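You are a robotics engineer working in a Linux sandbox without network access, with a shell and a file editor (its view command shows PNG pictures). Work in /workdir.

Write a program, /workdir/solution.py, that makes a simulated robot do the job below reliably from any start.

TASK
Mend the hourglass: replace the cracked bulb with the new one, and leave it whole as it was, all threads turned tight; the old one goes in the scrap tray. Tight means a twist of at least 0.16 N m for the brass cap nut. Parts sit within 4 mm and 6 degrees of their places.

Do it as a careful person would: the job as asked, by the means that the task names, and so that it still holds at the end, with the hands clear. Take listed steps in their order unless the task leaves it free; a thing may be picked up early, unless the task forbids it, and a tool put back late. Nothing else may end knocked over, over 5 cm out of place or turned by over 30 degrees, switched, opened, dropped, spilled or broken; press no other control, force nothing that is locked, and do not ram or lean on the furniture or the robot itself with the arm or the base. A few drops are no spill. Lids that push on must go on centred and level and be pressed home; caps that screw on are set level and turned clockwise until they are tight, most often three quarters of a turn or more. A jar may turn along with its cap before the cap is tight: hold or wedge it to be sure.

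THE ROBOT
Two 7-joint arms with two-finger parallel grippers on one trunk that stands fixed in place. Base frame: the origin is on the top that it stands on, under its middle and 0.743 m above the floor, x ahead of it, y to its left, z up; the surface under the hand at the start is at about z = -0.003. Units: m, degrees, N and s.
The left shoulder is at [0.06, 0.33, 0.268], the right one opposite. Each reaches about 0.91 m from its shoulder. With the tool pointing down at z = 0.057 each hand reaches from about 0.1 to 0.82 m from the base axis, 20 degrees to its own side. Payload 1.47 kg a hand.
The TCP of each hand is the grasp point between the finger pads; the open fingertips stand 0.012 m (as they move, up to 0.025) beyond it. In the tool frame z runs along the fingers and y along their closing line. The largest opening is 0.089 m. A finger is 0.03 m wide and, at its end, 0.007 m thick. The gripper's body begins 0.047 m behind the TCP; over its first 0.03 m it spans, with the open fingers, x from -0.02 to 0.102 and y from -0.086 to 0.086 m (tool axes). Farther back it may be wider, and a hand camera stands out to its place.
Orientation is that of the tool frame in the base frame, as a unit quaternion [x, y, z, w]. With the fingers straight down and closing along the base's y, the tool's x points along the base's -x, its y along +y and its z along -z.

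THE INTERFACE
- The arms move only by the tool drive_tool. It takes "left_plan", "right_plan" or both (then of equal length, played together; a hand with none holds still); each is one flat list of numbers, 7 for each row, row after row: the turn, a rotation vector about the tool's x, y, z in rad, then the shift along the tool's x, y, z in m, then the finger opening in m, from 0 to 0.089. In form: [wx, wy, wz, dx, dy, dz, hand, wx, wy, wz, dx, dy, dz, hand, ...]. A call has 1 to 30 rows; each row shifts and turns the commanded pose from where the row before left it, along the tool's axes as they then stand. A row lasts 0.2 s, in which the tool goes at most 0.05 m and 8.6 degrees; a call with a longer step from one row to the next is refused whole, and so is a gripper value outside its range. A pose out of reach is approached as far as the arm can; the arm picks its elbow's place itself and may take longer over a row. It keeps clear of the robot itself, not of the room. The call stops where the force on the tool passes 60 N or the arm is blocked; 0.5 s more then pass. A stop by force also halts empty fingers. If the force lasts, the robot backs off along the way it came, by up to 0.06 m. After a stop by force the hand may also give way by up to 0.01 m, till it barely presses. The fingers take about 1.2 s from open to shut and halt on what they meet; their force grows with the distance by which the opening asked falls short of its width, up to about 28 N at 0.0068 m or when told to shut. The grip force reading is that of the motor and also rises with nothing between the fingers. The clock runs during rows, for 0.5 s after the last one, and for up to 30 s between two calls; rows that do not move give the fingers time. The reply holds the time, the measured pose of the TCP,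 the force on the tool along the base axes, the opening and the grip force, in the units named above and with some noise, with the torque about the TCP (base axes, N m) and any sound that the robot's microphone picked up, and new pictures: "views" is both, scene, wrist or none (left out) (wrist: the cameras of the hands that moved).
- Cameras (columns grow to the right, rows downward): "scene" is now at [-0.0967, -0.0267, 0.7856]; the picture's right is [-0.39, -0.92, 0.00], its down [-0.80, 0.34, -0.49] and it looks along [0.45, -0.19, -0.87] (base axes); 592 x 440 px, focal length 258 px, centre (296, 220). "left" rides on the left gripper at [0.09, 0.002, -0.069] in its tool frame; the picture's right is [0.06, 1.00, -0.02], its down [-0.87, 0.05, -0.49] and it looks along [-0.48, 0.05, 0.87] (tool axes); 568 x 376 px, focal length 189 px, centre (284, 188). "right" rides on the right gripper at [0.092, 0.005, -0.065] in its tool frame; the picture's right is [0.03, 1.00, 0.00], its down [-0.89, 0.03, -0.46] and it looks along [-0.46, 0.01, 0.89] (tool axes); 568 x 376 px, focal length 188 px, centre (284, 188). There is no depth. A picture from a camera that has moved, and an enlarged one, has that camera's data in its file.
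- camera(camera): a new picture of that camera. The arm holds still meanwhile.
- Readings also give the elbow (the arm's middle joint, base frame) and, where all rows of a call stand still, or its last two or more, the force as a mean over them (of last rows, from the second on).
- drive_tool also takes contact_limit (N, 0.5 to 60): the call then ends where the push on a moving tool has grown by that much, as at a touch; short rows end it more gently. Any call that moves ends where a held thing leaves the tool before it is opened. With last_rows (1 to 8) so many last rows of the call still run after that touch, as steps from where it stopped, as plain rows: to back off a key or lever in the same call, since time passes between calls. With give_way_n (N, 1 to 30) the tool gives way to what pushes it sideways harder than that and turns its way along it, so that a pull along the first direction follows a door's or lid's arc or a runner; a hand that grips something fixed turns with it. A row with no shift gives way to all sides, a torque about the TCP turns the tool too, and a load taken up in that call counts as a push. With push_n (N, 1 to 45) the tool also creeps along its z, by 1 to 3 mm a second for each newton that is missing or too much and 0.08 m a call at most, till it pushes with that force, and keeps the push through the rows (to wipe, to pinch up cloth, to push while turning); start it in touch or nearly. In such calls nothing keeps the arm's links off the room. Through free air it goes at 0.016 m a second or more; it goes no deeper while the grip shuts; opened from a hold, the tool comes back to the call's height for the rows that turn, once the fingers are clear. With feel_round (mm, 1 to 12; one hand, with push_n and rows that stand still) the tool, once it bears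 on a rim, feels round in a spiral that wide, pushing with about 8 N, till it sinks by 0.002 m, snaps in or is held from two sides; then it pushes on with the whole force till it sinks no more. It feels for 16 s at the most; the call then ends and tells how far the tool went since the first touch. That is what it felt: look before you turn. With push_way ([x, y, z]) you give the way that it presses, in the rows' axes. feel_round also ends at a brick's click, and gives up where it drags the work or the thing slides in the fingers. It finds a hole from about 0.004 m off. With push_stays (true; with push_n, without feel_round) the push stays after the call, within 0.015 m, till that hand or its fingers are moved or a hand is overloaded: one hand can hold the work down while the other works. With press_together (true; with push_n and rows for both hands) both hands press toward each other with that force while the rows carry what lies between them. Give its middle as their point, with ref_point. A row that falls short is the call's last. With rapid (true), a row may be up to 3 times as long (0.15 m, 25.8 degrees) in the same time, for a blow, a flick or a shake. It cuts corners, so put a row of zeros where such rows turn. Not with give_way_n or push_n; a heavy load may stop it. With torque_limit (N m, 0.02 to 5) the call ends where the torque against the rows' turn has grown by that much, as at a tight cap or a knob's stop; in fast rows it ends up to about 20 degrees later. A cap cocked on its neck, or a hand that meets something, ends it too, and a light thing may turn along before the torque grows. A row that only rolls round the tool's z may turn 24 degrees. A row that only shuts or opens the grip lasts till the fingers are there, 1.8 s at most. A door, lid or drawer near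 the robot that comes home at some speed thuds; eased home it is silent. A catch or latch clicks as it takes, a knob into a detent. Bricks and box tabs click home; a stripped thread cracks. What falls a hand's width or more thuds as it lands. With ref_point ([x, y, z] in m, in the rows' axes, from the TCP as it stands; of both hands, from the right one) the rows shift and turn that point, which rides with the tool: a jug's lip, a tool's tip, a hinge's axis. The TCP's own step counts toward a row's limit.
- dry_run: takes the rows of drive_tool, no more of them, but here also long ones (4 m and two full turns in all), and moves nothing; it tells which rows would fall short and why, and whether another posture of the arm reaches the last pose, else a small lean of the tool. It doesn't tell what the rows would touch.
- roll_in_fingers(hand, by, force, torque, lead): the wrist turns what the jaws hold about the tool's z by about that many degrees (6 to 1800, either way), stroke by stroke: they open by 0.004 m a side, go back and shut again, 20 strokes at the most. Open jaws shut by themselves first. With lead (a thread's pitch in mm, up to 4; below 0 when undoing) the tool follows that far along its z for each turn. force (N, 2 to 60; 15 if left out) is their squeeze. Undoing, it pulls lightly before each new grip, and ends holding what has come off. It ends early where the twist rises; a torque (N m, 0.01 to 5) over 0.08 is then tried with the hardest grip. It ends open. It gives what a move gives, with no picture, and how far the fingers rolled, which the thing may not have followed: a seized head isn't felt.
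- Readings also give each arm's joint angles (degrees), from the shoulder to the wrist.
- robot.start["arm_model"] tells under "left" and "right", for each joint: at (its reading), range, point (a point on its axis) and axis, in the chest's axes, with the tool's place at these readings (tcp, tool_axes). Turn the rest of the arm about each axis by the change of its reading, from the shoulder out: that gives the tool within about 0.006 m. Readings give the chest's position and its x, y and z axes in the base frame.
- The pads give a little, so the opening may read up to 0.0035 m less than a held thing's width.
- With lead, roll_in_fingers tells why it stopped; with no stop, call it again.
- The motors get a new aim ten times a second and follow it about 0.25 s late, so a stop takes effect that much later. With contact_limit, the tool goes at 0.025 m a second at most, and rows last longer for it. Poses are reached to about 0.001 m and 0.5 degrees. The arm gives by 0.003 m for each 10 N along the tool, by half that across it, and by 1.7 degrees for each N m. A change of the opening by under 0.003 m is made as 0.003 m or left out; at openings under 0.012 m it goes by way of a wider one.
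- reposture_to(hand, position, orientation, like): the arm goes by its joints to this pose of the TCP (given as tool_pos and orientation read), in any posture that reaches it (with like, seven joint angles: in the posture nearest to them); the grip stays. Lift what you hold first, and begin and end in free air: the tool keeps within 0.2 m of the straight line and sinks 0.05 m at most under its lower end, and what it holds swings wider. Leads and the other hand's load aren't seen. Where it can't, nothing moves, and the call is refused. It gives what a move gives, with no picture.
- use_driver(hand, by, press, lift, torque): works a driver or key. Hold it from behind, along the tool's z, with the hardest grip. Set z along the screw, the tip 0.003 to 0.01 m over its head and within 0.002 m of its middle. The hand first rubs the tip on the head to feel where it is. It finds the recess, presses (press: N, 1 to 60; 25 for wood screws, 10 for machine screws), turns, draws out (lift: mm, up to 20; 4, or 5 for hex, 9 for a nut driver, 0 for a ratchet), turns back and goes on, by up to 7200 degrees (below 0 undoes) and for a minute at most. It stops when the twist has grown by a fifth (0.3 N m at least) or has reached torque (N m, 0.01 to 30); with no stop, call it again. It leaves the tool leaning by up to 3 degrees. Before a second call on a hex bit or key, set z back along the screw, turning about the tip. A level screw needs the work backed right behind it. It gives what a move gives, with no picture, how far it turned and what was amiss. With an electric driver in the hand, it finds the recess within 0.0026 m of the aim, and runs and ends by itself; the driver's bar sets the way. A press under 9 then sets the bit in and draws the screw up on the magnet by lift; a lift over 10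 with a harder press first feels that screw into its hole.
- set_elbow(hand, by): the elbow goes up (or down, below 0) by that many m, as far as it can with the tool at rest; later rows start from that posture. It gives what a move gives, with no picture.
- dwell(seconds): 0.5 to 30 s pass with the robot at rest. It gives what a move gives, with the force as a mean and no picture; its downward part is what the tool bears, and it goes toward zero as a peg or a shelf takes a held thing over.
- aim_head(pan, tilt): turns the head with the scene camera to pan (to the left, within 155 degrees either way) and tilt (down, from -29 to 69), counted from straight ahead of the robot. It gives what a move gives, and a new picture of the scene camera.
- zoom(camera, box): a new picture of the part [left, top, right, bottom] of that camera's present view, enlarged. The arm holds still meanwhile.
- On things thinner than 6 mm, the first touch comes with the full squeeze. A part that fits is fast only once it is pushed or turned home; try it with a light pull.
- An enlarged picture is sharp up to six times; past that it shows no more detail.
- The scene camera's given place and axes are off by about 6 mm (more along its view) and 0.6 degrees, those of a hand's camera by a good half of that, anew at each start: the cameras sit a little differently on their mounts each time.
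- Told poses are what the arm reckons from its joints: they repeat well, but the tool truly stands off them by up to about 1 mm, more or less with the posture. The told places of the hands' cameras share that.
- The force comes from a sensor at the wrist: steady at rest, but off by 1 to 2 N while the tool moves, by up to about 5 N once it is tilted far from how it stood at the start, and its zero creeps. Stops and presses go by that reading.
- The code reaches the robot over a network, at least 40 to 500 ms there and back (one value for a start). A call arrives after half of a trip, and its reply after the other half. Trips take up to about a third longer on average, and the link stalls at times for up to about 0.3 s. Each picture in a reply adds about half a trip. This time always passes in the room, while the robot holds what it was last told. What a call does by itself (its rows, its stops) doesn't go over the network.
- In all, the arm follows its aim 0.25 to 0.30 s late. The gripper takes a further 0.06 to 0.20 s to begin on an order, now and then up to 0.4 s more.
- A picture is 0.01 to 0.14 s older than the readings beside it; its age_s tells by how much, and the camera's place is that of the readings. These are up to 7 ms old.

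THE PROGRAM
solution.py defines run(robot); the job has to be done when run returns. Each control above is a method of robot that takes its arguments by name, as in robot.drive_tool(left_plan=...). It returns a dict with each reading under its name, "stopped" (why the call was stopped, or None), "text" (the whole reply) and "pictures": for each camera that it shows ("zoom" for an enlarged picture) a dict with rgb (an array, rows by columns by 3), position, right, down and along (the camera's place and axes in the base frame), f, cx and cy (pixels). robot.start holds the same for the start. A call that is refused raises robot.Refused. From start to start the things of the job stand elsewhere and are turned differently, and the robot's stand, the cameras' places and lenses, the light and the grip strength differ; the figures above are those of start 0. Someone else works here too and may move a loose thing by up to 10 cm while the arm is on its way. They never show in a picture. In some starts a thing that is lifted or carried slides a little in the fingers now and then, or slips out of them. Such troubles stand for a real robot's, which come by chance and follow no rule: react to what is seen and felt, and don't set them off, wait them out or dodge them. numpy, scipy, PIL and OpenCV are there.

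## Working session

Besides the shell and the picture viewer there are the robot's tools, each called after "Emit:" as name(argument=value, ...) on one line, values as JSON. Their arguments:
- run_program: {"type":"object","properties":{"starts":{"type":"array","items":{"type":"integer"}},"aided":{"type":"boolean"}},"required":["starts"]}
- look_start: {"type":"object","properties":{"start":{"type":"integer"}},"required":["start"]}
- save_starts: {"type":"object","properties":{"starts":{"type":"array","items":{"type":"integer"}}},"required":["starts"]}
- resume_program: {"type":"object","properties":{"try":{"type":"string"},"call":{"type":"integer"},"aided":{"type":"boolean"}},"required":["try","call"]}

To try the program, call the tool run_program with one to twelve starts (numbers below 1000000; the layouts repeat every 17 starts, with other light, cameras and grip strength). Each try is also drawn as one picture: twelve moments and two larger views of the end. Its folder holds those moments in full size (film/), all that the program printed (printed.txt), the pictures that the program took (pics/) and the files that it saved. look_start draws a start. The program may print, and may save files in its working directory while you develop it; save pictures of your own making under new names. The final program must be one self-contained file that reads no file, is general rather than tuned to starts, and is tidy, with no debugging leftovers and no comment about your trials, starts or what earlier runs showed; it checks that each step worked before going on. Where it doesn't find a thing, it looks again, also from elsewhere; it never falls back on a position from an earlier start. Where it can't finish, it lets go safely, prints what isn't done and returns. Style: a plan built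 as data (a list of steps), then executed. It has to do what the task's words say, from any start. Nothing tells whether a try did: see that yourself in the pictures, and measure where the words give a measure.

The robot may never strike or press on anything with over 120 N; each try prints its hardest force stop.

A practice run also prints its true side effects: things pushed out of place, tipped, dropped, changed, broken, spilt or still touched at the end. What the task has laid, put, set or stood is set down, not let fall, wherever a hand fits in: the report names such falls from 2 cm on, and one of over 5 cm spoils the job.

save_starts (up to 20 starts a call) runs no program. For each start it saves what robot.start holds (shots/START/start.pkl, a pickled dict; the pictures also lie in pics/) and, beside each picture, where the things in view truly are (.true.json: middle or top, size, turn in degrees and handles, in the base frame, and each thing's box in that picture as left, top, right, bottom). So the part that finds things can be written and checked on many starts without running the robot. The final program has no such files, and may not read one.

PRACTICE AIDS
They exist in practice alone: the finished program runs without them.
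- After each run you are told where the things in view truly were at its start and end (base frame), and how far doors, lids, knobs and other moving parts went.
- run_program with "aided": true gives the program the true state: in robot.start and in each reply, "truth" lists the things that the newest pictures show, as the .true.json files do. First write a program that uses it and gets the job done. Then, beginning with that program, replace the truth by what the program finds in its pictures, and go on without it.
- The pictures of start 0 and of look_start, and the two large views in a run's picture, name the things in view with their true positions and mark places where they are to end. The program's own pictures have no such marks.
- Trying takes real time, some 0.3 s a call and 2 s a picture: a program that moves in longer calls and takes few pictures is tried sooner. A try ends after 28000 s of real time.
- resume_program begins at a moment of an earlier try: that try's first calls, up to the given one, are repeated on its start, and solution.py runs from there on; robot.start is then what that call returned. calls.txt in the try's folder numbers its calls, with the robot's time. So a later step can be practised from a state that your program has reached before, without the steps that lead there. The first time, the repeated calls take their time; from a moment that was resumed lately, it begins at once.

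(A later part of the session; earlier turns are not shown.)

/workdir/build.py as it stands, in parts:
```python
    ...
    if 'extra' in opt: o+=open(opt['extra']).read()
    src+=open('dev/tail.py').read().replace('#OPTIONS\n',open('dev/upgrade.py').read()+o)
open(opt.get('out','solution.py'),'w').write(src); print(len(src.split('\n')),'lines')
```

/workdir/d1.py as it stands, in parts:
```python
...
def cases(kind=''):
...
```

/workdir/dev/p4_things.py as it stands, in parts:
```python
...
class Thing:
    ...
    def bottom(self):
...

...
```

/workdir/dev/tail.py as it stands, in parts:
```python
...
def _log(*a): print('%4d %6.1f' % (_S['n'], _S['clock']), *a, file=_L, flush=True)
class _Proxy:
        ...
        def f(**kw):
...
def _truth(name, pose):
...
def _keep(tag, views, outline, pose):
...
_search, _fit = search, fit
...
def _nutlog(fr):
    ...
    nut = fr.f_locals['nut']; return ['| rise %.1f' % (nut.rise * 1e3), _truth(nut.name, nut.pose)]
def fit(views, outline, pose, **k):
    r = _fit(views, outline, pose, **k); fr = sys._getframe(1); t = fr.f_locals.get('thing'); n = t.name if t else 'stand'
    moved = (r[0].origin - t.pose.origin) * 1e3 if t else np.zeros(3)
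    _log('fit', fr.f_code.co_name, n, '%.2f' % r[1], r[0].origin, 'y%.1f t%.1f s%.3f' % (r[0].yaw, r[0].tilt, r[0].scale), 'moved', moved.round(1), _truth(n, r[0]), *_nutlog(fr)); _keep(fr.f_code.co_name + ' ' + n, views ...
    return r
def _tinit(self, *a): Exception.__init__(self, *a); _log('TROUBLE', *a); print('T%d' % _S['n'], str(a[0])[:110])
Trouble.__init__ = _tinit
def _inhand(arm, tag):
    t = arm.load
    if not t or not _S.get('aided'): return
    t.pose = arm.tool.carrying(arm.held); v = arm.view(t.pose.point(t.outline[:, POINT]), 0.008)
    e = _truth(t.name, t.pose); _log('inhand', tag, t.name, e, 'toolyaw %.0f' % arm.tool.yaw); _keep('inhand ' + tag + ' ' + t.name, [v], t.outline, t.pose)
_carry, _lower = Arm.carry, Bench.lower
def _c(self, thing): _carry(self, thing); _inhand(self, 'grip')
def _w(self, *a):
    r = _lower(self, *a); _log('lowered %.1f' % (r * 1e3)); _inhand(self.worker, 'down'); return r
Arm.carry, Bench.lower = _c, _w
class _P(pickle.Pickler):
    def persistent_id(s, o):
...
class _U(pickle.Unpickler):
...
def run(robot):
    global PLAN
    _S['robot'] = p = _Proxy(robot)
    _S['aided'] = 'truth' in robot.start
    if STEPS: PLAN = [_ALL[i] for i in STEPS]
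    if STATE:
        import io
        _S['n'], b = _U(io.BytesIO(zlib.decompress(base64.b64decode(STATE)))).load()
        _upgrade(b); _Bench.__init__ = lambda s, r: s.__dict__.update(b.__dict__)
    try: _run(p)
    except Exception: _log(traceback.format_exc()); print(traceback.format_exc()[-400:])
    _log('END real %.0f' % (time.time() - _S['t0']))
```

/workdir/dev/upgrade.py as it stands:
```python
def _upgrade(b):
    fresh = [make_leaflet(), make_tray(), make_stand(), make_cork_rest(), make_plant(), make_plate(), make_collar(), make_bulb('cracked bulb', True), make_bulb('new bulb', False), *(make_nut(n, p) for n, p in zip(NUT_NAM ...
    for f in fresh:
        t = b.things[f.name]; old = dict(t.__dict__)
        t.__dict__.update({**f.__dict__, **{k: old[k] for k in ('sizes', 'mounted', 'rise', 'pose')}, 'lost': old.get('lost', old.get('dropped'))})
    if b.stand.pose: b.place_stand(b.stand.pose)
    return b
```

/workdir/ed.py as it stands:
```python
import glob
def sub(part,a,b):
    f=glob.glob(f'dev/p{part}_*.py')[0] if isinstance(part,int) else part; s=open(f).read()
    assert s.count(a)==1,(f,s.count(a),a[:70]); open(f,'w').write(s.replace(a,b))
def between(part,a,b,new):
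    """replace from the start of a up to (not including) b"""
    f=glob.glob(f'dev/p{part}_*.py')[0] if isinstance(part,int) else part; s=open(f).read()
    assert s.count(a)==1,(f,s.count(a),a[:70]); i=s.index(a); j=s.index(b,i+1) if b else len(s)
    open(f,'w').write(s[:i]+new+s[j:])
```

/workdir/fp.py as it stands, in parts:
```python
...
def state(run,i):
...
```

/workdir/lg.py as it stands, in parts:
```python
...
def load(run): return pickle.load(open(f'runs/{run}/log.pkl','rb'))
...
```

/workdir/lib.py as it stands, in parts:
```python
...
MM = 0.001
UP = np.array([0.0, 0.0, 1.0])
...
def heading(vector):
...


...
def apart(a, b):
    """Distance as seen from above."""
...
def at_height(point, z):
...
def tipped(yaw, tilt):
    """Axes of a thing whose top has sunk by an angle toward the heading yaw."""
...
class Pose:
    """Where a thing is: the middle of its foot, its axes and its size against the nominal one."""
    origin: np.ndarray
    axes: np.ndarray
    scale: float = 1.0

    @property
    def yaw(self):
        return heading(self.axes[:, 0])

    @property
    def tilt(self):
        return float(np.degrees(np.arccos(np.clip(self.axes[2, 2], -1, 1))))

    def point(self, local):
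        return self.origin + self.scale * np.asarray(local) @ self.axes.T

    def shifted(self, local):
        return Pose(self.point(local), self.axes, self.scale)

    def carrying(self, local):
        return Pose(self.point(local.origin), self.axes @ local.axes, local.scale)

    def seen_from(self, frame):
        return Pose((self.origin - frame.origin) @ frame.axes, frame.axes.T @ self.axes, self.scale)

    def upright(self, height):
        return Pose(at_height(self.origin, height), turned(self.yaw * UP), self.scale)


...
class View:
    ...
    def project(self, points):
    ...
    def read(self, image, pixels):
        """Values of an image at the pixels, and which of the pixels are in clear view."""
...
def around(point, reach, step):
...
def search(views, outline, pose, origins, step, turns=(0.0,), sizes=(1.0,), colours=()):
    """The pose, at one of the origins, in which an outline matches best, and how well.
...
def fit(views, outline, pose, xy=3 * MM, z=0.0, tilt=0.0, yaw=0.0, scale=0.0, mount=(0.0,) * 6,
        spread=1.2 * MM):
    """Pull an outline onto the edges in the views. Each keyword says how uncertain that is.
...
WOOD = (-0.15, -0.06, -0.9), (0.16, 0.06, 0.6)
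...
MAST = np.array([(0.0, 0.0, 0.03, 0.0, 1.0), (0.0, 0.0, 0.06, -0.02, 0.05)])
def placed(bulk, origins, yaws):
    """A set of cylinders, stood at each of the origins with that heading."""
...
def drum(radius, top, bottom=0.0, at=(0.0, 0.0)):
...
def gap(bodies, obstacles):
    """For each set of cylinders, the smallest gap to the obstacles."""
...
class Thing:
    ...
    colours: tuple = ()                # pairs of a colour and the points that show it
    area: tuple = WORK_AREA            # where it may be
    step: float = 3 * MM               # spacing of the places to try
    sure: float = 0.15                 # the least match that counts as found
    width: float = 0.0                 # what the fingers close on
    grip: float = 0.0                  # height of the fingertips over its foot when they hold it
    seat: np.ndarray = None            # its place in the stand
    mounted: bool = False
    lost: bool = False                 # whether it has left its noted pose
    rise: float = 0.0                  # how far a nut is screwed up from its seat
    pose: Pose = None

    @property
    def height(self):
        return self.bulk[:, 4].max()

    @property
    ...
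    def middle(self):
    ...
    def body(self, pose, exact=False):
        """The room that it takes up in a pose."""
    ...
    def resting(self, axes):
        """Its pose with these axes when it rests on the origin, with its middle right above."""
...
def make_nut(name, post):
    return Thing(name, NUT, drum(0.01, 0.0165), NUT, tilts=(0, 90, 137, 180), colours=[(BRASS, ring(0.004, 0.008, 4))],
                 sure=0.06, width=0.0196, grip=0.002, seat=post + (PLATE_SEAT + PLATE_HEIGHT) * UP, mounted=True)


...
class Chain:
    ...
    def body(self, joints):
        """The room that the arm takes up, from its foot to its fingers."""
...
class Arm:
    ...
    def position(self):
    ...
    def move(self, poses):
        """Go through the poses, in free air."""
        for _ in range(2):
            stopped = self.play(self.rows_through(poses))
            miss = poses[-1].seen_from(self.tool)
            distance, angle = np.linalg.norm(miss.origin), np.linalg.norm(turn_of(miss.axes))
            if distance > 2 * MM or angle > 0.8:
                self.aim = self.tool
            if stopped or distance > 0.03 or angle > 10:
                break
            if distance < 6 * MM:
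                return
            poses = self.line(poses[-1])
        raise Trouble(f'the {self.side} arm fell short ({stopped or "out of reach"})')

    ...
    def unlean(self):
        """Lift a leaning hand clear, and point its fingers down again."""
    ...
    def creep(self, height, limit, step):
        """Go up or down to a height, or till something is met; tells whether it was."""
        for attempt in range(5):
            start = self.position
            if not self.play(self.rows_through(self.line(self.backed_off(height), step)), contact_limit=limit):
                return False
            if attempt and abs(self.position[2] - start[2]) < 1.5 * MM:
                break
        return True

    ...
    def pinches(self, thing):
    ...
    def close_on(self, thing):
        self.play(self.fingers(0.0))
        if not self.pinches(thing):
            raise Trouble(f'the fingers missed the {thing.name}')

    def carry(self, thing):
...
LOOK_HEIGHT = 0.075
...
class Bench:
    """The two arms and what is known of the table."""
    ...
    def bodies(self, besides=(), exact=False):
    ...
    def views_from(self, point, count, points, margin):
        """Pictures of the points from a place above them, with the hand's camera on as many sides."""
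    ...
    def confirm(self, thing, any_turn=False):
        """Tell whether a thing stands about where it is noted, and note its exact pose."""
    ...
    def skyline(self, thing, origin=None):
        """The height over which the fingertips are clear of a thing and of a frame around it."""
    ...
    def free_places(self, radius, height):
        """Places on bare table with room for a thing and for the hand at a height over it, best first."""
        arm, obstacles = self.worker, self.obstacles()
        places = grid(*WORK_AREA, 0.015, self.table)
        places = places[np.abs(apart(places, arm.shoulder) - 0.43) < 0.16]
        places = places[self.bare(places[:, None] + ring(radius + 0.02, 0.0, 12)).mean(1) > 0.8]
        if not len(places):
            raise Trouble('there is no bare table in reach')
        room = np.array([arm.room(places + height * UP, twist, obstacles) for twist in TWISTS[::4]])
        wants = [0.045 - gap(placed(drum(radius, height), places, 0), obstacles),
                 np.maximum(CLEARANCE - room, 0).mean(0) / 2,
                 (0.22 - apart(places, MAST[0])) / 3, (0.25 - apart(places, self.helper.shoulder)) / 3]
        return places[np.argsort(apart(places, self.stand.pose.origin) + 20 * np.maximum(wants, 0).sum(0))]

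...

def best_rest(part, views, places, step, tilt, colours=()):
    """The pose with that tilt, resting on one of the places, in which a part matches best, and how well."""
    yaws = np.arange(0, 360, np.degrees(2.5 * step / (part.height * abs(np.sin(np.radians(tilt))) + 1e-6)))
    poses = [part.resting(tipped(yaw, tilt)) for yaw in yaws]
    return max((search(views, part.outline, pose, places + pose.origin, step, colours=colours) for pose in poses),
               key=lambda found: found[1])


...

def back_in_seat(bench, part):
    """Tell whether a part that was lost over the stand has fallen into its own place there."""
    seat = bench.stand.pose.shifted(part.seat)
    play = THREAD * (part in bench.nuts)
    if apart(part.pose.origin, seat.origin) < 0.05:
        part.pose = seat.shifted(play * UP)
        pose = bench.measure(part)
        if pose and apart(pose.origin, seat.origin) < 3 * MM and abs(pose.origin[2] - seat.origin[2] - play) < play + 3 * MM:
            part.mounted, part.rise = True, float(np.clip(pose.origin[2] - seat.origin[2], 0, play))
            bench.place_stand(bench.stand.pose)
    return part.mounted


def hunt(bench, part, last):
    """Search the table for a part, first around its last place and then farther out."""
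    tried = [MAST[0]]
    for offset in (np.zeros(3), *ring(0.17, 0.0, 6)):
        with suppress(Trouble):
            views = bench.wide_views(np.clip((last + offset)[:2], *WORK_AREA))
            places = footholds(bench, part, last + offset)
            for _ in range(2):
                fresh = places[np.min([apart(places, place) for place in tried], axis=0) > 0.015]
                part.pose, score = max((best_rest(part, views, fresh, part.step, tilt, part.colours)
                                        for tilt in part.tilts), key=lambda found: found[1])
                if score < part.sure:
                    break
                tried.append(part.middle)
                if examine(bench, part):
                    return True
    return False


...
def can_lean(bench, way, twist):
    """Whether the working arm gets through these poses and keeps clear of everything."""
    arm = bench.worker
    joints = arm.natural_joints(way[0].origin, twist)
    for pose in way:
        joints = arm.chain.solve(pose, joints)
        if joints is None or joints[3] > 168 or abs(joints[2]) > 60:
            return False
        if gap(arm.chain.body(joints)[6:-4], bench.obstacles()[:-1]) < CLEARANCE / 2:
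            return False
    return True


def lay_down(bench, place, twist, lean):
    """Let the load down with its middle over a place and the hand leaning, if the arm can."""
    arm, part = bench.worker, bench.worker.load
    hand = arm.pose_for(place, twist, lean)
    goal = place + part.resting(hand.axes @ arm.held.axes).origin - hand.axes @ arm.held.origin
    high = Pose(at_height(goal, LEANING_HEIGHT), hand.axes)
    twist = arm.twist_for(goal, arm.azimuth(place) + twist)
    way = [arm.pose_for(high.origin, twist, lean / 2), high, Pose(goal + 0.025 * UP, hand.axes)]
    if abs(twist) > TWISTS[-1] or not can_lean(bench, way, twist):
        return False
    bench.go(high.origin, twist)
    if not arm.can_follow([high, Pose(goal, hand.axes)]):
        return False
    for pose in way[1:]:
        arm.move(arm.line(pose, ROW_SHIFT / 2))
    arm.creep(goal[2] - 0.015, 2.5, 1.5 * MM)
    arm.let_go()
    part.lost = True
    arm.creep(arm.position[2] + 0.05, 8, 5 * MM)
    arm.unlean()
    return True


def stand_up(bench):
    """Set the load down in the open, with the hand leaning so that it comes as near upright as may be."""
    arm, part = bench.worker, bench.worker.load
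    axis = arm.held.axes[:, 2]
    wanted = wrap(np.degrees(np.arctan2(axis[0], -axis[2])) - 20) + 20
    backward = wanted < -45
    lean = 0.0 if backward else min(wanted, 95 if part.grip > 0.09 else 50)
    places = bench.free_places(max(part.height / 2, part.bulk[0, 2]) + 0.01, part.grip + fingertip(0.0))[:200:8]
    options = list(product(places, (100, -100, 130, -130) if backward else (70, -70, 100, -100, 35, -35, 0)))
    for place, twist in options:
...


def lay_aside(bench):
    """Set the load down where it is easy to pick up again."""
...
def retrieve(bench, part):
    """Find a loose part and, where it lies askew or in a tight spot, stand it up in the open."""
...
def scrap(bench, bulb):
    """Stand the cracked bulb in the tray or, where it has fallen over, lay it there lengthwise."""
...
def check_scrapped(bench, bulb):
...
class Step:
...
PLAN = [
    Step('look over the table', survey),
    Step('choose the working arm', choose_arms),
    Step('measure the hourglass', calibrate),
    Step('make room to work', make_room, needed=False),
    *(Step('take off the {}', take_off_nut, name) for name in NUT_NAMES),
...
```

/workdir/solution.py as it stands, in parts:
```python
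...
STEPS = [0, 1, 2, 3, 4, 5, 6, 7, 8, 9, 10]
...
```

```bash
cd /workdir && (python d7.py collar > v/a.txt & python d7.py plate > v/b.txt; wait; cat v/a.txt v/b.txt)
```

```text
0 cork  t0 d0.07 | 0.66 t0 e1 | 0.37 t0 e103 | close 0.83 0.30 -> t0 e0.5 3+0s
1 cork  t155 d0.07 | 0.50 t22 e3 | 0.44 t0 e127 | close 0.33 0.78 -> t25 e0.9 3+0s
3 cork  t180 d0.03 | 0.51 t0 e1 | 0.38 t0 e115 | close 0.82 0.29 -> t0 e0.2 3+0s
5 cork  t180 d0.24 | 0.43 t0 e337 | 0.31 t22 e236 3+0s
7 cork  t180 d0.01 | 0.58 t0 e2 | 0.31 t0 e147 | close 0.75 0.27 -> t0 e0.5 3+0s
10 cork  t0 d0.11 | 0.63 t0 e3 | 0.32 t22 e208 | close 0.87 0.28 -> t1 e0.4 3+0s
11 cork  t0 d0.01 | 0.51 t0 e2 | 0.34 t22 e117 | close 0.83 0.31 -> t1 e0.6 3+0s
14 cork  t0 d0.03 | 0.55 t0 e2 | 0.31 t22 e161 | close 0.80 0.31 -> t1 e0.6 3+0s
15 cork  t180 d0.13 | 0.57 t0 e1 | 0.44 t22 e275 | close 0.79 0.28 -> t0 e1.4 3+0s
0 top p t180 d0.09 | 0.49 t12 e15 | 0.33 t12 e22 | close 0.18 0.65 -> t0 e0.3 2+0s
1 top p t14 d0.07 | 0.53 t12 e4 | 0.29 t0 e23 | close 0.28 0.65 -> t14 e0.7 1+0s
3 top p t0 d0.02 | 0.72 t0 e1 | 0.53 t12 e24 | close 0.73 0.42 -> t0 e0.9 2+0s
5 top p t180 d0.12 | 0.59 t12 e15 | 0.40 t12 e19 | close 0.29 0.67 -> t0 e0.1 2+0s
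7 top p t0 d0.02 | 0.66 t0 e4 | 0.46 t12 e27 | close 0.65 0.37 -> t0 e0.2 2+0s
10 top p t0 d0.01 | 0.62 t0 e1 | 0.43 t12 e23 | close 0.66 0.32 -> t0 e1.3 2+0s
11 top p t0 d0.02 | 0.63 t0 e4 | 0.39 t12 e26 | close 0.64 0.28 -> t0 e0.4 2+0s
12 top p t0 d0.06 | 0.52 t0 e3 | 0.28 t12 e30 | close 0.68 0.33 -> t0 e0.8 2+0s
14 top p t0 d0.01 | 0.67 t0 e2 | 0.51 t12 e20 | close 0.63 0.44 -> t1 e1.2 2+0s
15 top p t180 d0.06 | 0.59 t12 e15 | 0.48 t0 e19 | close 0.25 0.60 -> t0 e0.8 2+0s
```

```bash
cd /workdir && cat > e3.py <<'E'
from ed import *
between(7,'def best_rest(','def back_in_seat','''def rests(part, views, places, step, colours=()):
    """For each way in which a part may lie, its best pose on the places and the match; best first."""
    found = []
    for tilt in part.tilts:
        count = int(2.5 * part.height * abs(np.sin(np.radians(tilt))) / step) + 1
        for yaw in np.arange(count) * 360 / count:
            pose = part.resting(tipped(yaw, tilt))
            found.append(search(views, part.outline, pose, places + pose.origin, step, colours=colours))
    return sorted(found, key=lambda rest: -rest[1])


def footholds(bench, part, middle):
    """Places around a point on which a part may rest: on the table and on the flat things there."""
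    places, exact = around(at_height(middle, bench.table), 0.16, part.step), part is not bench.plate
    flats = bench.bodies([part, bench.collar, bench.old_bulb, bench.new_bulb], exact)
    decks = [places[apart(places, flat) < flat[2]] + (flat[4] - bench.table) * UP
             for flat in flats if flat[2] > 0.015 and flat[4] < 0.2]
    places = np.unique(np.vstack([places, *decks]), axis=0)
    taken = np.vstack([bench.bodies([part], exact), bench.worker.body[:1], bench.helper.body[:1]])
    return places[gap(placed(drum(4 * MM, 0.01, MM), places, 0), taken) > 0]


def examine(bench, part):
    """Tell from close by whether a part is where it was spotted, and note how it lies."""
    floor, step = part.bottom, 0.6 * part.step
    look = at_height(floor, max(bench.skyline(part), floor[2] + part.height) + LOOK_HEIGHT)
    views = bench.views_from(look, 2, part.middle[None], part.extent + 0.012)
    fits = [fit(views, part.outline, pose, z=3 * MM, tilt=3, yaw=6, spread=step)
            for pose, _ in rests(part, views, around(floor, 0.011, step), step)[:24]]
    part.pose, score = max(fits, key=lambda rest: rest[1])
    if part.askew:
        return score > 0.33
    part.pose = part.pose.upright(floor[2] if abs(part.pose.origin[2] - floor[2]) < 3 * MM else part.pose.origin[2])
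    return bench.confirm(part, any_turn=True)


''')
sub(7,'''                part.pose, score = max((best_rest(part, views, fresh, part.step, tilt, part.colours)
                                        for tilt in part.tilts), key=lambda found: found[1])
''','''                part.pose, score = rests(part, views, fresh, part.step, colours)[0]
''')
sub(7,'''    tried = [MAST[0]]
''','''    tried, colours = [MAST[0]], [colour for colour in part.colours if colour[0] is not WOOD]
''')
sub(7,'max(part.height / 2, part.bulk[0, 2]) + 0.01,','part.extent + 0.01,')
sub(7,'count = int(2.5 * part.height * abs','count = int(5 * part.extent * abs')
sub(4,'''    @property
    def span(self):''','''    @property
    def extent(self):
        """How far it reaches from its middle."""
        return max(self.height / 2, self.bulk[0, 2])

    @property
    def span(self):''')
sub(7,'''    arm = bench.worker
    if arm.load:
        arm.creep(arm.position[2] + 0.02, 8, 3 * MM)
        arm.unlean()
        lay_aside(bench)
''','''    arm, part = bench.worker, bench.worker.load
    if part:
        arm.creep(arm.position[2] + 0.02, 8, 3 * MM)
        arm.unlean()
        lay_aside(bench)
        part.lost = True
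''')
sub(4,'# whether it has left its noted pose','# whether it may have left its noted pose')
sub(5,'''        if not self.pinches(thing):
''','''        if not self.pinches(thing):
            thing.lost = not thing.mounted
''')
E
python e3.py && python build.py final out=lib.py && cat > d7.py <<'E'
from d1 import *
import time,sys
for r,name,d,close,t in cases(sys.argv[1]):
    c=np.array(t['centre'])
    if c[2]>.1 and 'nut' in name: continue
    b=state(r,'drop%d'%d['n']); part=b.things[name]; t0=time.time(); vs=views(d); last=part.pose.origin; part.pose.scale=b.home.scale
    places=footholds(b,part,last); o=[]; tried=[MAST[0]]; colours=[k for k in part.colours if k[0] is not WOOD]
    for k in range(2):
        fresh = places[np.min([apart(places, place) for place in tried], axis=0) > 0.015]
        part.pose,s=rests(part,vs,fresh,part.step,colours)[0]; tried.append(part.middle)
        o.append('%.2f t%.0f e%.0f'%(s,part.pose.tilt,np.linalg.norm(part.middle-c)*1e3))
        if not k: first=part.pose
    part.pose=first; t1=time.time()
    if close and np.linalg.norm(part.middle-c)<.02:
        vs=views(close); floor,step=part.bottom,.6*part.step
        R=[fit(vs,part.outline,p,z=3*MM,tilt=3,yaw=6,spread=step) for p,_ in rests(part,vs,around(floor,.011,step),step)[:24]]
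        part.pose,s=max(R,key=lambda f:f[1]); ax=part.pose.axes[:,2]
        o.append('close %.2f/%.2f #%d t%.0f e%.1f'%(s,max([f[1] for f in R if f[0].axes[:,2]@ax<.9]+[0]),[f[0].axes[:,2]@ax>.99 for f in R].index(True),part.pose.tilt,apart(part.middle,c)*1e3))
    print(r[9:],name[:3],'t%d d%.2f|'%(t['tilt'],apart(c,last)),'|'.join(o),'%.0f+%.0fs'%(t1-t0,time.time()-t1))
E
python d7.py nut > v/a.txt & python d7.py bulb > v/b.txt; wait; cat v/a.txt v/b.txt | sed 's/0\././g'
```

```text
1921 lines
0 fir t86 d.05| .53 t0 e1|.27 t90 e113|close .56/.50 #1 t90 e.5 1+1s
0 sec t0 d.01| .54 t0 e3|.24 t90 e158|close .58/.41 #0 t0 e.7 1+1s
0 thi t0 d.01| .51 t0 e1|.20 t90 e127|close .63/.40 #0 t1 e.4 1+1s
1 fir t0 d.00| .47 t0 e3|.28 t90 e136|close .55/.41 #0 t1 e.9 1+1s
1 sec t136 d.01| .60 t0 e1|.42 t90 e162|close .65/.42 #0 t134 e.8 1+1s
1 thi t136 d.11| .48 t137 e1|.38 t90 e148|close .71/.60 #0 t136 e1.0 1+1s
2 sec t90 d.08| .48 t0 e4|.23 t90 e98|close .63/.52 #0 t88 e1.6 1+1s
2 thi t0 d.00| .50 t0 e3|.26 t90 e115|close .64/.41 #0 t0 e.7 1+1s
3 fir t0 d.05| .48 t0 e2|.26 t137 e90|close .68/.48 #0 t1 e.6 1+1s
3 sec t136 d.05| .46 t0 e1|.36 t137 e235|close .67/.42 #0 t135 e.8 1+1s
5 fir t180 d.05| .64 t0 e1|.42 t90 e172|close .74/.61 #0 t177 e.6 3+1s
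5 sec t90 d.10| .48 t90 e193|.44 t90 e212 3+0s
5 thi t90 d.04| .51 t0 e5|.51 t90 e155|close .66/.43 #0 t90 e.4 4+1s
7 fir t0 d.05| .39 t0 e3|.24 t90 e137|close .50/.41 #0 t0 e.4 3+1s
7 sec t0 d.00| .54 t0 e1|.30 t137 e227|close .52/.38 #0 t0 e.3 1+1s
7 thi t0 d.01| .53 t0 e2|.23 t90 e220|close .55/.38 #0 t1 e.6 2+1s
10 fir t90 d.17| .49 t137 e2|.27 t90 e301|close .62/.47 #0 t90 e.3 3+1s
10 sec t137 d.00| .46 t0 e3|.23 t137 e178|close .65/.44 #0 t135 e.8 2+1s
10 thi t90 d.02| .43 t0 e3|.26 t90 e172|close .62/.45 #0 t89 e1.0 2+1s
11 fir t136 d.02| .53 t0 e4|.18 t90 e180|close .62/.45 #0 t136 e.9 1+1s
11 sec t0 d.00| .49 t0 e4|.21 t90 e216|close .51/.37 #0 t2 e.5 2+1s
12 fir t0 d.26| .25 t90 e152|.24 t90 e93 1+0s
12 thi t180 d.03| .66 t0 e1|.27 t90 e161|close .65/.49 #0 t177 e.4 1+1s
14 fir t0 d.06| .48 t0 e1|.17 t137 e175|close .50/.41 #0 t1 e.6 1+1s
14 sec t137 d.05| .45 t0 e4|.17 t90 e255|close .58/.53 #0 t136 e.8 1+1s
14 thi t0 d.02| .51 t0 e1|.19 t0 e127|close .57/.39 #0 t1 e.4 1+1s
15 fir t90 d.04| .54 t0 e2|.19 t90 e237|close .50/.49 #1 t90 e1.6 2+1s
15 thi t137 d.04| .60 t0 e2|.33 t137 e240|close .64/.38 #0 t135 e.9 1+1s
0 cra t81 d.12| .37 t90 e12|.27 t108 e248|close .25/.25 #10 t89 e5.0 10+4s
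0 new t90 d.10| .31 t90 e2|.28 t90 e50|close .49/.27 #0 t90 e1.5 17+4s
1 cra t90 d.08| .48 t90 e3|.29 t90 e16|close .43/.32 #0 t91 e1.5 9+4s
2 new t0 d.06| .21 t90 e204|.20 t90 e218 17+0s
3 cra t90 d.12| .53 t90 e2|.32 t12 e64|close .49/.26 #0 t90 e1.7 9+4s
3 new t90 d.14| .39 t90 e3|.30 t90 e68|close .54/.30 #0 t89 e.7 9+4s
5 cra t90 d.02| .45 t90 e3|.24 t75 e18|close .43/.31 #0 t91 e2.0 6+4s
7 cra t90 d.03| .46 t90 e3|.38 t108 e44|close .43/.28 #0 t89 e.7 28+3s
7 new t0 d.00| .34 t0 e4|.29 t75 e49|close .53/.21 #0 t0 e.6 14+3s
10 cra t90 d.01| .45 t90 e5|.34 t108 e22|close .46/.34 #0 t90 e1.2 16+4s
10 new t90 d.14| .38 t90 e5|.32 t12 e73|close .56/.36 #0 t88 e2.5 8+4s
11 cra t111 d.09| .36 t75 e5|.22 t90 e20|close .41/.28 #0 t110 e.1 8+4s
11 new t90 d.32| .17 t75 e339|.15 t108 e322 22+0s
14 cra t90 d.10| .47 t90 e4|.30 t75 e52|close .43/.26 #0 t91 e1.3 15+4s
14 new t90 d.12| .33 t90 e3|.32 t12 e58|close .45/.24 #0 t90 e.8 9+4s
15 cra t111 d.12| .35 t75 e7|.26 t108 e16|close .42/.30 #0 t111 e.8 7+4s
15 new t0 d.00| .35 t0 e2|.31 t90 e73|close .50/.15 #0 t0 e.7 10+3s
16 new t0 d.00| .17 t0 e3|.15 t108 e49|close .55/.20 #0 t0 e2.0 10+4s
```

```bash
cd /workdir && cat > d8.py <<'E'
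from d1 import *
ims=[]
for r,name,d,close,t in cases('nut'):
    c=np.array(t['centre'])
    if c[2]>.1 or r[9:] not in('1','3','5','15'): continue
    b=state(r,'drop%d'%d['n']); part=b.things[name]; vs=views(d); last=part.pose.origin
    places=footholds(b,part,last); part.pose,s=rests(part,vs,places[apart(places,c)>.015],part.step,part.colours)[0]
    if s<.32: continue
    for v in vs:
        p=v.project(part.middle); im=cv2.resize(cv2.getRectSubPix(np.ascontiguousarray(v.rgb[...,::-1]),(70,70),(float(p[0]),float(p[1]))),(160,160),interpolation=cv2.INTER_CUBIC); cv2.putText(im,f"{r[9:]} {s:.2f} z{part.bottom[2]:.3f}",(2,12),0,.4,(255,255,255),1); ims.append(im)
ims+=[ims[0]*0]*(-len(ims)%8); cv2.imwrite('v/f.png',np.vstack([np.hstack(ims[i:i+8]) for i in range(0,len(ims),8)]))
E
python d8.py
```

```text
(no output)
```

View /workdir/v/f.png

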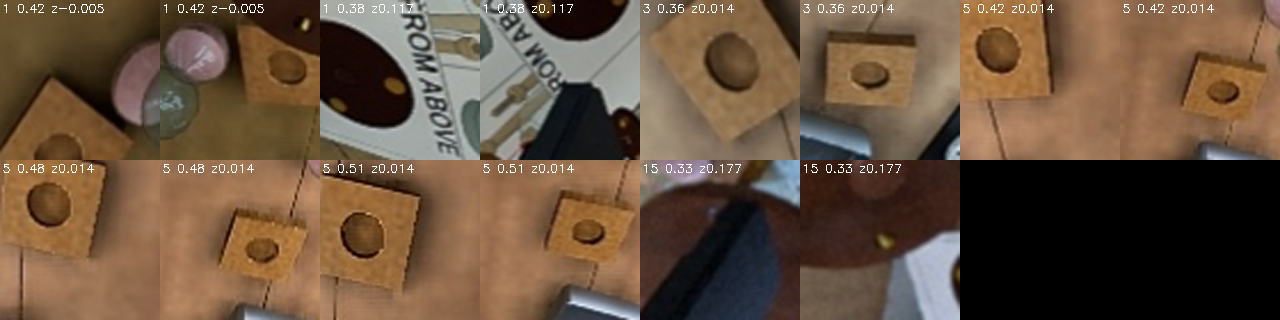

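```bash
cd /workdir
cat > e4.py <<'E'
from ed import *
sub(7,'''    flats = bench.bodies([part, bench.collar, bench.old_bulb, bench.new_bulb], exact)
    decks = [places[apart(places, flat) < flat[2]] + (flat[4] - bench.table) * UP
             for flat in flats if flat[2] > 0.015 and flat[4] < 0.2]
''','''    flats = bench.bodies([thing for thing in bench.things.values() if thing.core is None], exact)
    decks = [places[apart(places, flat) < flat[2]] + (flat[4] - bench.table) * UP
             for flat in flats[len(bench.fixtures):] if flat[2] > 0.015]
''')
between(7,'            for _ in range(2):\n                fresh','    return False\n\n\ndef locate','''            for reach in (0.09, 0.25, 0.25):
                fresh = places[(apart(places[:, None], tried).min(1) > 0.015) & (apart(places, last + offset) < reach)]
                pose, score = rests(part, views, fresh, part.step, colours)[0]
                if score > part.sure:
                    part.pose = pose
                    tried.append(part.middle)
                    if examine(bench, part):
                        return True
''')
sub(7,'tried, colours = [MAST[0]],','tried, colours = [np.zeros(3)],')
sub(4,"sure=0.06, width=0.0196","sure=0.1, width=0.0196")
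E
python e4.py && python build.py final out=lib.py && (python mock.py 17 18 19 20 21 22 23 24 25 > v/a.txt 2>&1 & python mock.py 26 27 28 29 30 31 32 33 > v/b.txt 2>&1; wait; cat v/a.txt v/b.txt | sed -E 's/views.*s (left|right)/\1/; s/0\././g; s/ +/ /g')
```

```text
1921 lines
0 right [ . -5.] shift [. .] [304, 304, 304] [ .45 -.51] [ .47 -.43] [ .39 -.54] [ .44 -.29] [ .35 -.6 ] hold 0 [ 54. 72. -. 47. 57. 64. -17.] 0s [304, 304, 304] t889 calls 442 pics 133
1 left [ 6. -85.] shift [.03 .01] [304, 304, 304] [.21 .03] [ .2 -.06] [.39 .11] [.5 .28] [.44 .17] hold 0 [-14. 6. 2. 157. 42. 62. -75.] 0s [128, 304, 120] t973 calls 485 pics 143
 no IK [ .431 -.282 .43 ]
2 left [ 6. -85.] shift [. .] [304, 304, 304] [ .23 -. ] [ .19 -.12] [.42 .18] [.49 .37] [.41 .02] hold 0 [ -1. 1. 2. 151. 64. 56. -67.] 0s [304, 304, 120] t916 calls 445 pics 133
3 left [ 6. -6.] shift [. .] [304, 304, 304] [.36 .07] [.35 .15] [ .19 -.12] [.45 .5 ] [.36 .23] hold 0 [ -1. 15. 2. 142. 6. 58. 116.] 0s [304, 304, 48] t931 calls 447 pics 133
 no IK [.437 .293 .43 ]
4 left [. .] shift [. .] [304, 304, 304] [ .34 -.17] [ .26 -.18] [ .39 -.14] [.11 .6 ] [.28 .17] hold 0 [ 22. 2. 2. 135. 55. 61. 118.] 0s [304, 304, 96] t911 calls 447 pics 133
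5 left [ 6. -85.] shift [.04 .01] [304, 304, 304] [ .38 -.03] [.2 .09] [ .4 -.11] [.5 .4] [.42 .03] hold 0 [-16. 7. 2. 154. 46. 61. 108.] 0s [176, 304, 104] t971 calls 480 pics 143
6 left [. .] shift [ .03 -.02] [304, 304, 304] [ .24 -.08] [ .31 -.04] [ .22 -.14] [ .43 -.08] [ .29 -.14] hold 0 [ 4. 24. 2. 128. 55. 62. 121.] 0s [304, 304, 144] t935 calls 476 pics 143
7 left [. .] shift [. .] [304, 304, 304] [ .38 -.11] [ .32 -.14] [ .44 -.07] [ .18 -.12] [ .29 -.21] hold 0 [ 27. 19. 3. 137. 73. 52. -59.] 0s [304, 304, 112] t884 calls 442 pics 133
 no IK [.098 .126 .113]
 no IK [.098 .126 .113]
 no IK [.098 .126 .134]
8 left [. .] shift [ .04 -.01] [304, 304, 304] [ .28 -.19] [.27 .12] [ .38 -.09] [.36 .03] [ .33 -.15] hold 0 [ 22. 7. 2. 155. 52. 59. 109.] 0s [96, 304, 304] t934 calls 478 pics 143
9 left [ 6. -85.] shift [-.01 .13] [304, 304, 304] [.23 .04] [.36 .08] [.39 .14] [.46 .31] [.15 .08] hold 0 [ 14. 8. 2. 153. 4. 63. -74.] 0s [104, 304, 72] t975 calls 482 pics 143
10 left [. .] shift [. .] [304, 304, 304] [ .21 -.03] [ .19 -.1 ] [ .29 -. ] [.41 .57] [ .45 -.11] hold 0 [ -3. 13. 2. 146. 6. 58. 115.] 0s [304, 304, 40] t924 calls 447 pics 133
11 left [ . -25.] shift [. .] [304, 304, 304] [.22 .07] [ .29 -.21] [ .2 -.12] [.36 .57] [ .5 -.06] hold 0 [ 9. 19. 3. 138. 66. 55. 12.] 0s [304, 304, 120] t909 calls 443 pics 133
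12 left [ 6. -6.] shift [. .] [304, 304, 304] [ .28 -.19] [ .4 -.09] [ .35 -.18] [.45 .01] [.22 .09] hold 0 [ 21. 2. 2. 163. 64. 56. 109.] 0s [112, 304, 304] t892 calls 442 pics 133
13 left [ 6. -11.] shift [. .] [304, 304, 304] [.21 .03] [ .4 -.07] [.38 .11] [.45 .34] [.32 .4 ] hold 0 [ -4. 6. 2. 156. 48. 61. 107.] 0s [120, 304, 144] t922 calls 446 pics 133
14 left [. .] shift [. .] [304, 304, 304] [.41 .03] [.35 . ] [ .23 -. ] [ .32 -.12] [ .42 -.05] hold 0 [ 32. 22. 33. 138. -153. 31. 62.] 0s [304, 304, 192] t878 calls 442 pics 133
15 left [ 6. -6.] shift [. .] [304, 304, 304] [ .28 -.19] [ .33 -.17] [ .41 -.06] [.3 .12] [ .41 -.13] hold 0 [ 23. 15. 2. 143. 51. 62. -67.] 0s [152, 304, 112] t897 calls 441 pics 133
16 left [ 6. -11.] shift [.04 .08] [304, 304, 304] [ .2 -.09] [ .35 -.07] [.38 .31] [.32 .44] [ .16 -.03] hold 0 [-16. 8. 2. 154. 41. 63. 106.] 0s [136, 304, 112] t978 calls 482 pics 143
```

```bash
cd /workdir && python - <<'E'
from ed import *
sub(6,'wants = [0.045 - gap(placed(drum(radius, height), places, 0), obstacles),','wants = [max(0.06 - radius, 0.03) - gap(placed(drum(radius, height), places, 0), obstacles),')
E
cat > multi.py <<'E'
"""multi.py RUN:STATEFILE:STEPS ... -> solution.py that picks the state by the clock. STEPS: 'r' retrieve the lost part, or 3-5"""
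import sys,zlib,base64,os,fp
D={}
for a in sys.argv[1:]:
    if '=' in a: continue
    run,f,steps=a.split(':'); f=f'state{int(f):02d}' if f.isdigit() else f
    n=fp._U(open(f'runs/{run}/{f}.pkl','rb')).load()[0]
    clock=[float(l.split()[1]) for l in open(f'runs/{run}/log.txt') if l.split()[0].isdigit() and int(l.split()[0])<=n][-1]
    b=fp.state(run,f); D[tuple(b.link.readings['left_tool_pos'])+tuple(b.link.readings['right_tool_pos'])+(clock/1000,)]=(base64.b64encode(zlib.compress(open(f'runs/{run}/{f}.pkl','rb').read())),steps); print(run,'call',n,clock)
open('dev/xm.py','w').write('_D=%r\n'%D+'''
def _pick(robot):
    global STATE, STEPS, PLAN
    key = np.array([*robot.start['left_tool_pos'], *robot.start['right_tool_pos'], robot.start['clock'] / 1000])
    STATE, steps = _D[min(_D, key=lambda k: np.linalg.norm(key - k))]
    def again(bench):
        if 'part' not in _S: _S['part'] = [p for p in bench.parts if p.lost][-1]
        p = _S['part']
        if p is bench.old_bulb: scrap(bench, p); check_scrapped(bench, p)
        else: retrieve(bench, p)
    if steps == 'r': PLAN = [Step('retrieve', again)]
    else: STEPS = [i for r in steps.split(',') for i in range(int(r.split('-')[0]), int(r.split('-')[-1]) + 1)]
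'''+''.join(open(a[6:]).read() for a in sys.argv if a.startswith('extra=')))
os.system('python build.py debug extra=dev/xm.py')
E
python - <<'E'
from ed import *
sub('dev/tail.py',"    if STEPS: PLAN =","    if '_pick' in globals(): _pick(robot)\n    if STEPS: PLAN =")
between('dev/tail.py','def fit(views, outline, pose, **k):','def _tinit','''def fit(views, outline, pose, **k):
    r = _fit(views, outline, pose, **k); fr = sys._getframe(1); t = fr.f_locals.get('thing'); n = t.name if t else 'stand'
    if 'spread' in k:
        if r[1] > _S.get('best', (0, 0))[1]: _S['best'] = r + (views,)
        return r
    moved = (r[0].origin - t.pose.origin) * 1e3 if t else np.zeros(3)
    _log('fit', fr.f_code.co_name, n, '%.2f' % r[1], r[0].origin, 'y%.1f t%.1f s%.3f' % (r[0].yaw, r[0].tilt, r[0].scale), 'moved', moved.round(1), _truth(n, r[0]), *_nutlog(fr)); _keep(fr.f_code.co_name + ' ' + n, views, outline, r[0])
    return r
_examine, _rests = examine, rests
def rests(part, views, places, step, *a):
    r = _rests(part, views, places, step, *a)
    if a: _log('sight', part.name, '%.2f' % r[0][1], r[0][0].origin, 't%.0f' % r[0][0].tilt); _keep('sight', views, part.outline, r[0][0])
    return r
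def examine(bench, part):
    _S['best'] = (0, 0); ok = _examine(bench, part); p, s, v = _S['best']
    _log('examine', part.name, ok, '%.2f' % s, part.bottom, 't%.0f h%.0f' % (p.tilt, heading(p.axes[:, 2])), _truth(part.name, Pose(part.bottom, np.eye(3)))); _keep('examine', v, part.outline, p)
    return ok
''')
sub('dev/tail.py',"e = _truth(t.name, t.pose); _log('inhand'","e = _truth(t.name, Pose(t.bottom, np.eye(3)) if t.askew else t.pose); _log('inhand'")
sub('dev/tail.py',"Arm.carry, Bench.lower = _c, _w","_let = Arm.let_go\ndef _lg(self):\n    if sys._getframe(1).f_code.co_name == 'lay_down': _inhand(self, 'laid')\n    _let(self)\nArm.carry, Bench.lower, Arm.let_go = _c, _w, _lg")
E
python build.py final out=lib.py; python multi.py 015_start10:drop76:r 015_start11:drop82:r 015_start5:drop103:r 015_start3:drop254:r 015_start3:drop226:r; sed -n 76,78p runs/015_start10/calls.txt | cut -c1-100
```

```text
1921 lines
2057 lines
015_start10 call 76 150.2
015_start11 call 82 163.8
015_start5 call 103 204.2
015_start3 call 254 595.5
015_start3 call 226 536.6
76 150.3 s camera
77 153.8 s drive_tool
78 153.8 s zoom
```

```bash
cd /workdir && ls && wc -l dev/p*.py
```

```text
build.py
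cal.pkl
cal.py
d1.py
d2.py
d3.py
d4.py
d5.py
d6.py
d7.py
d8.py
dev
e1.py
e2.py
e3.py
e4.py
ed.py
fp.py
l2.sh
lay.py
lg.py
lib.py
lv.sh
mock.py
mont.py
multi.py
pics
runs
sh.sh
shots
solution.py
start0
sv.py
t1.py
t10.py
t2.py
t3.py
t4.py
t5.py
t6.py
t7.py
t8.py
t9.py
v
vis.py
  102 dev/p1_geometry.py
   89 dev/p2_shapes.py
  199 dev/p3_vision.py
  176 dev/p4_things.py
  352 dev/p5_arm.py
  295 dev/p6_bench.py
  210 dev/p7_fallen.py
  492 dev/p8_steps.py
 1915 total
```

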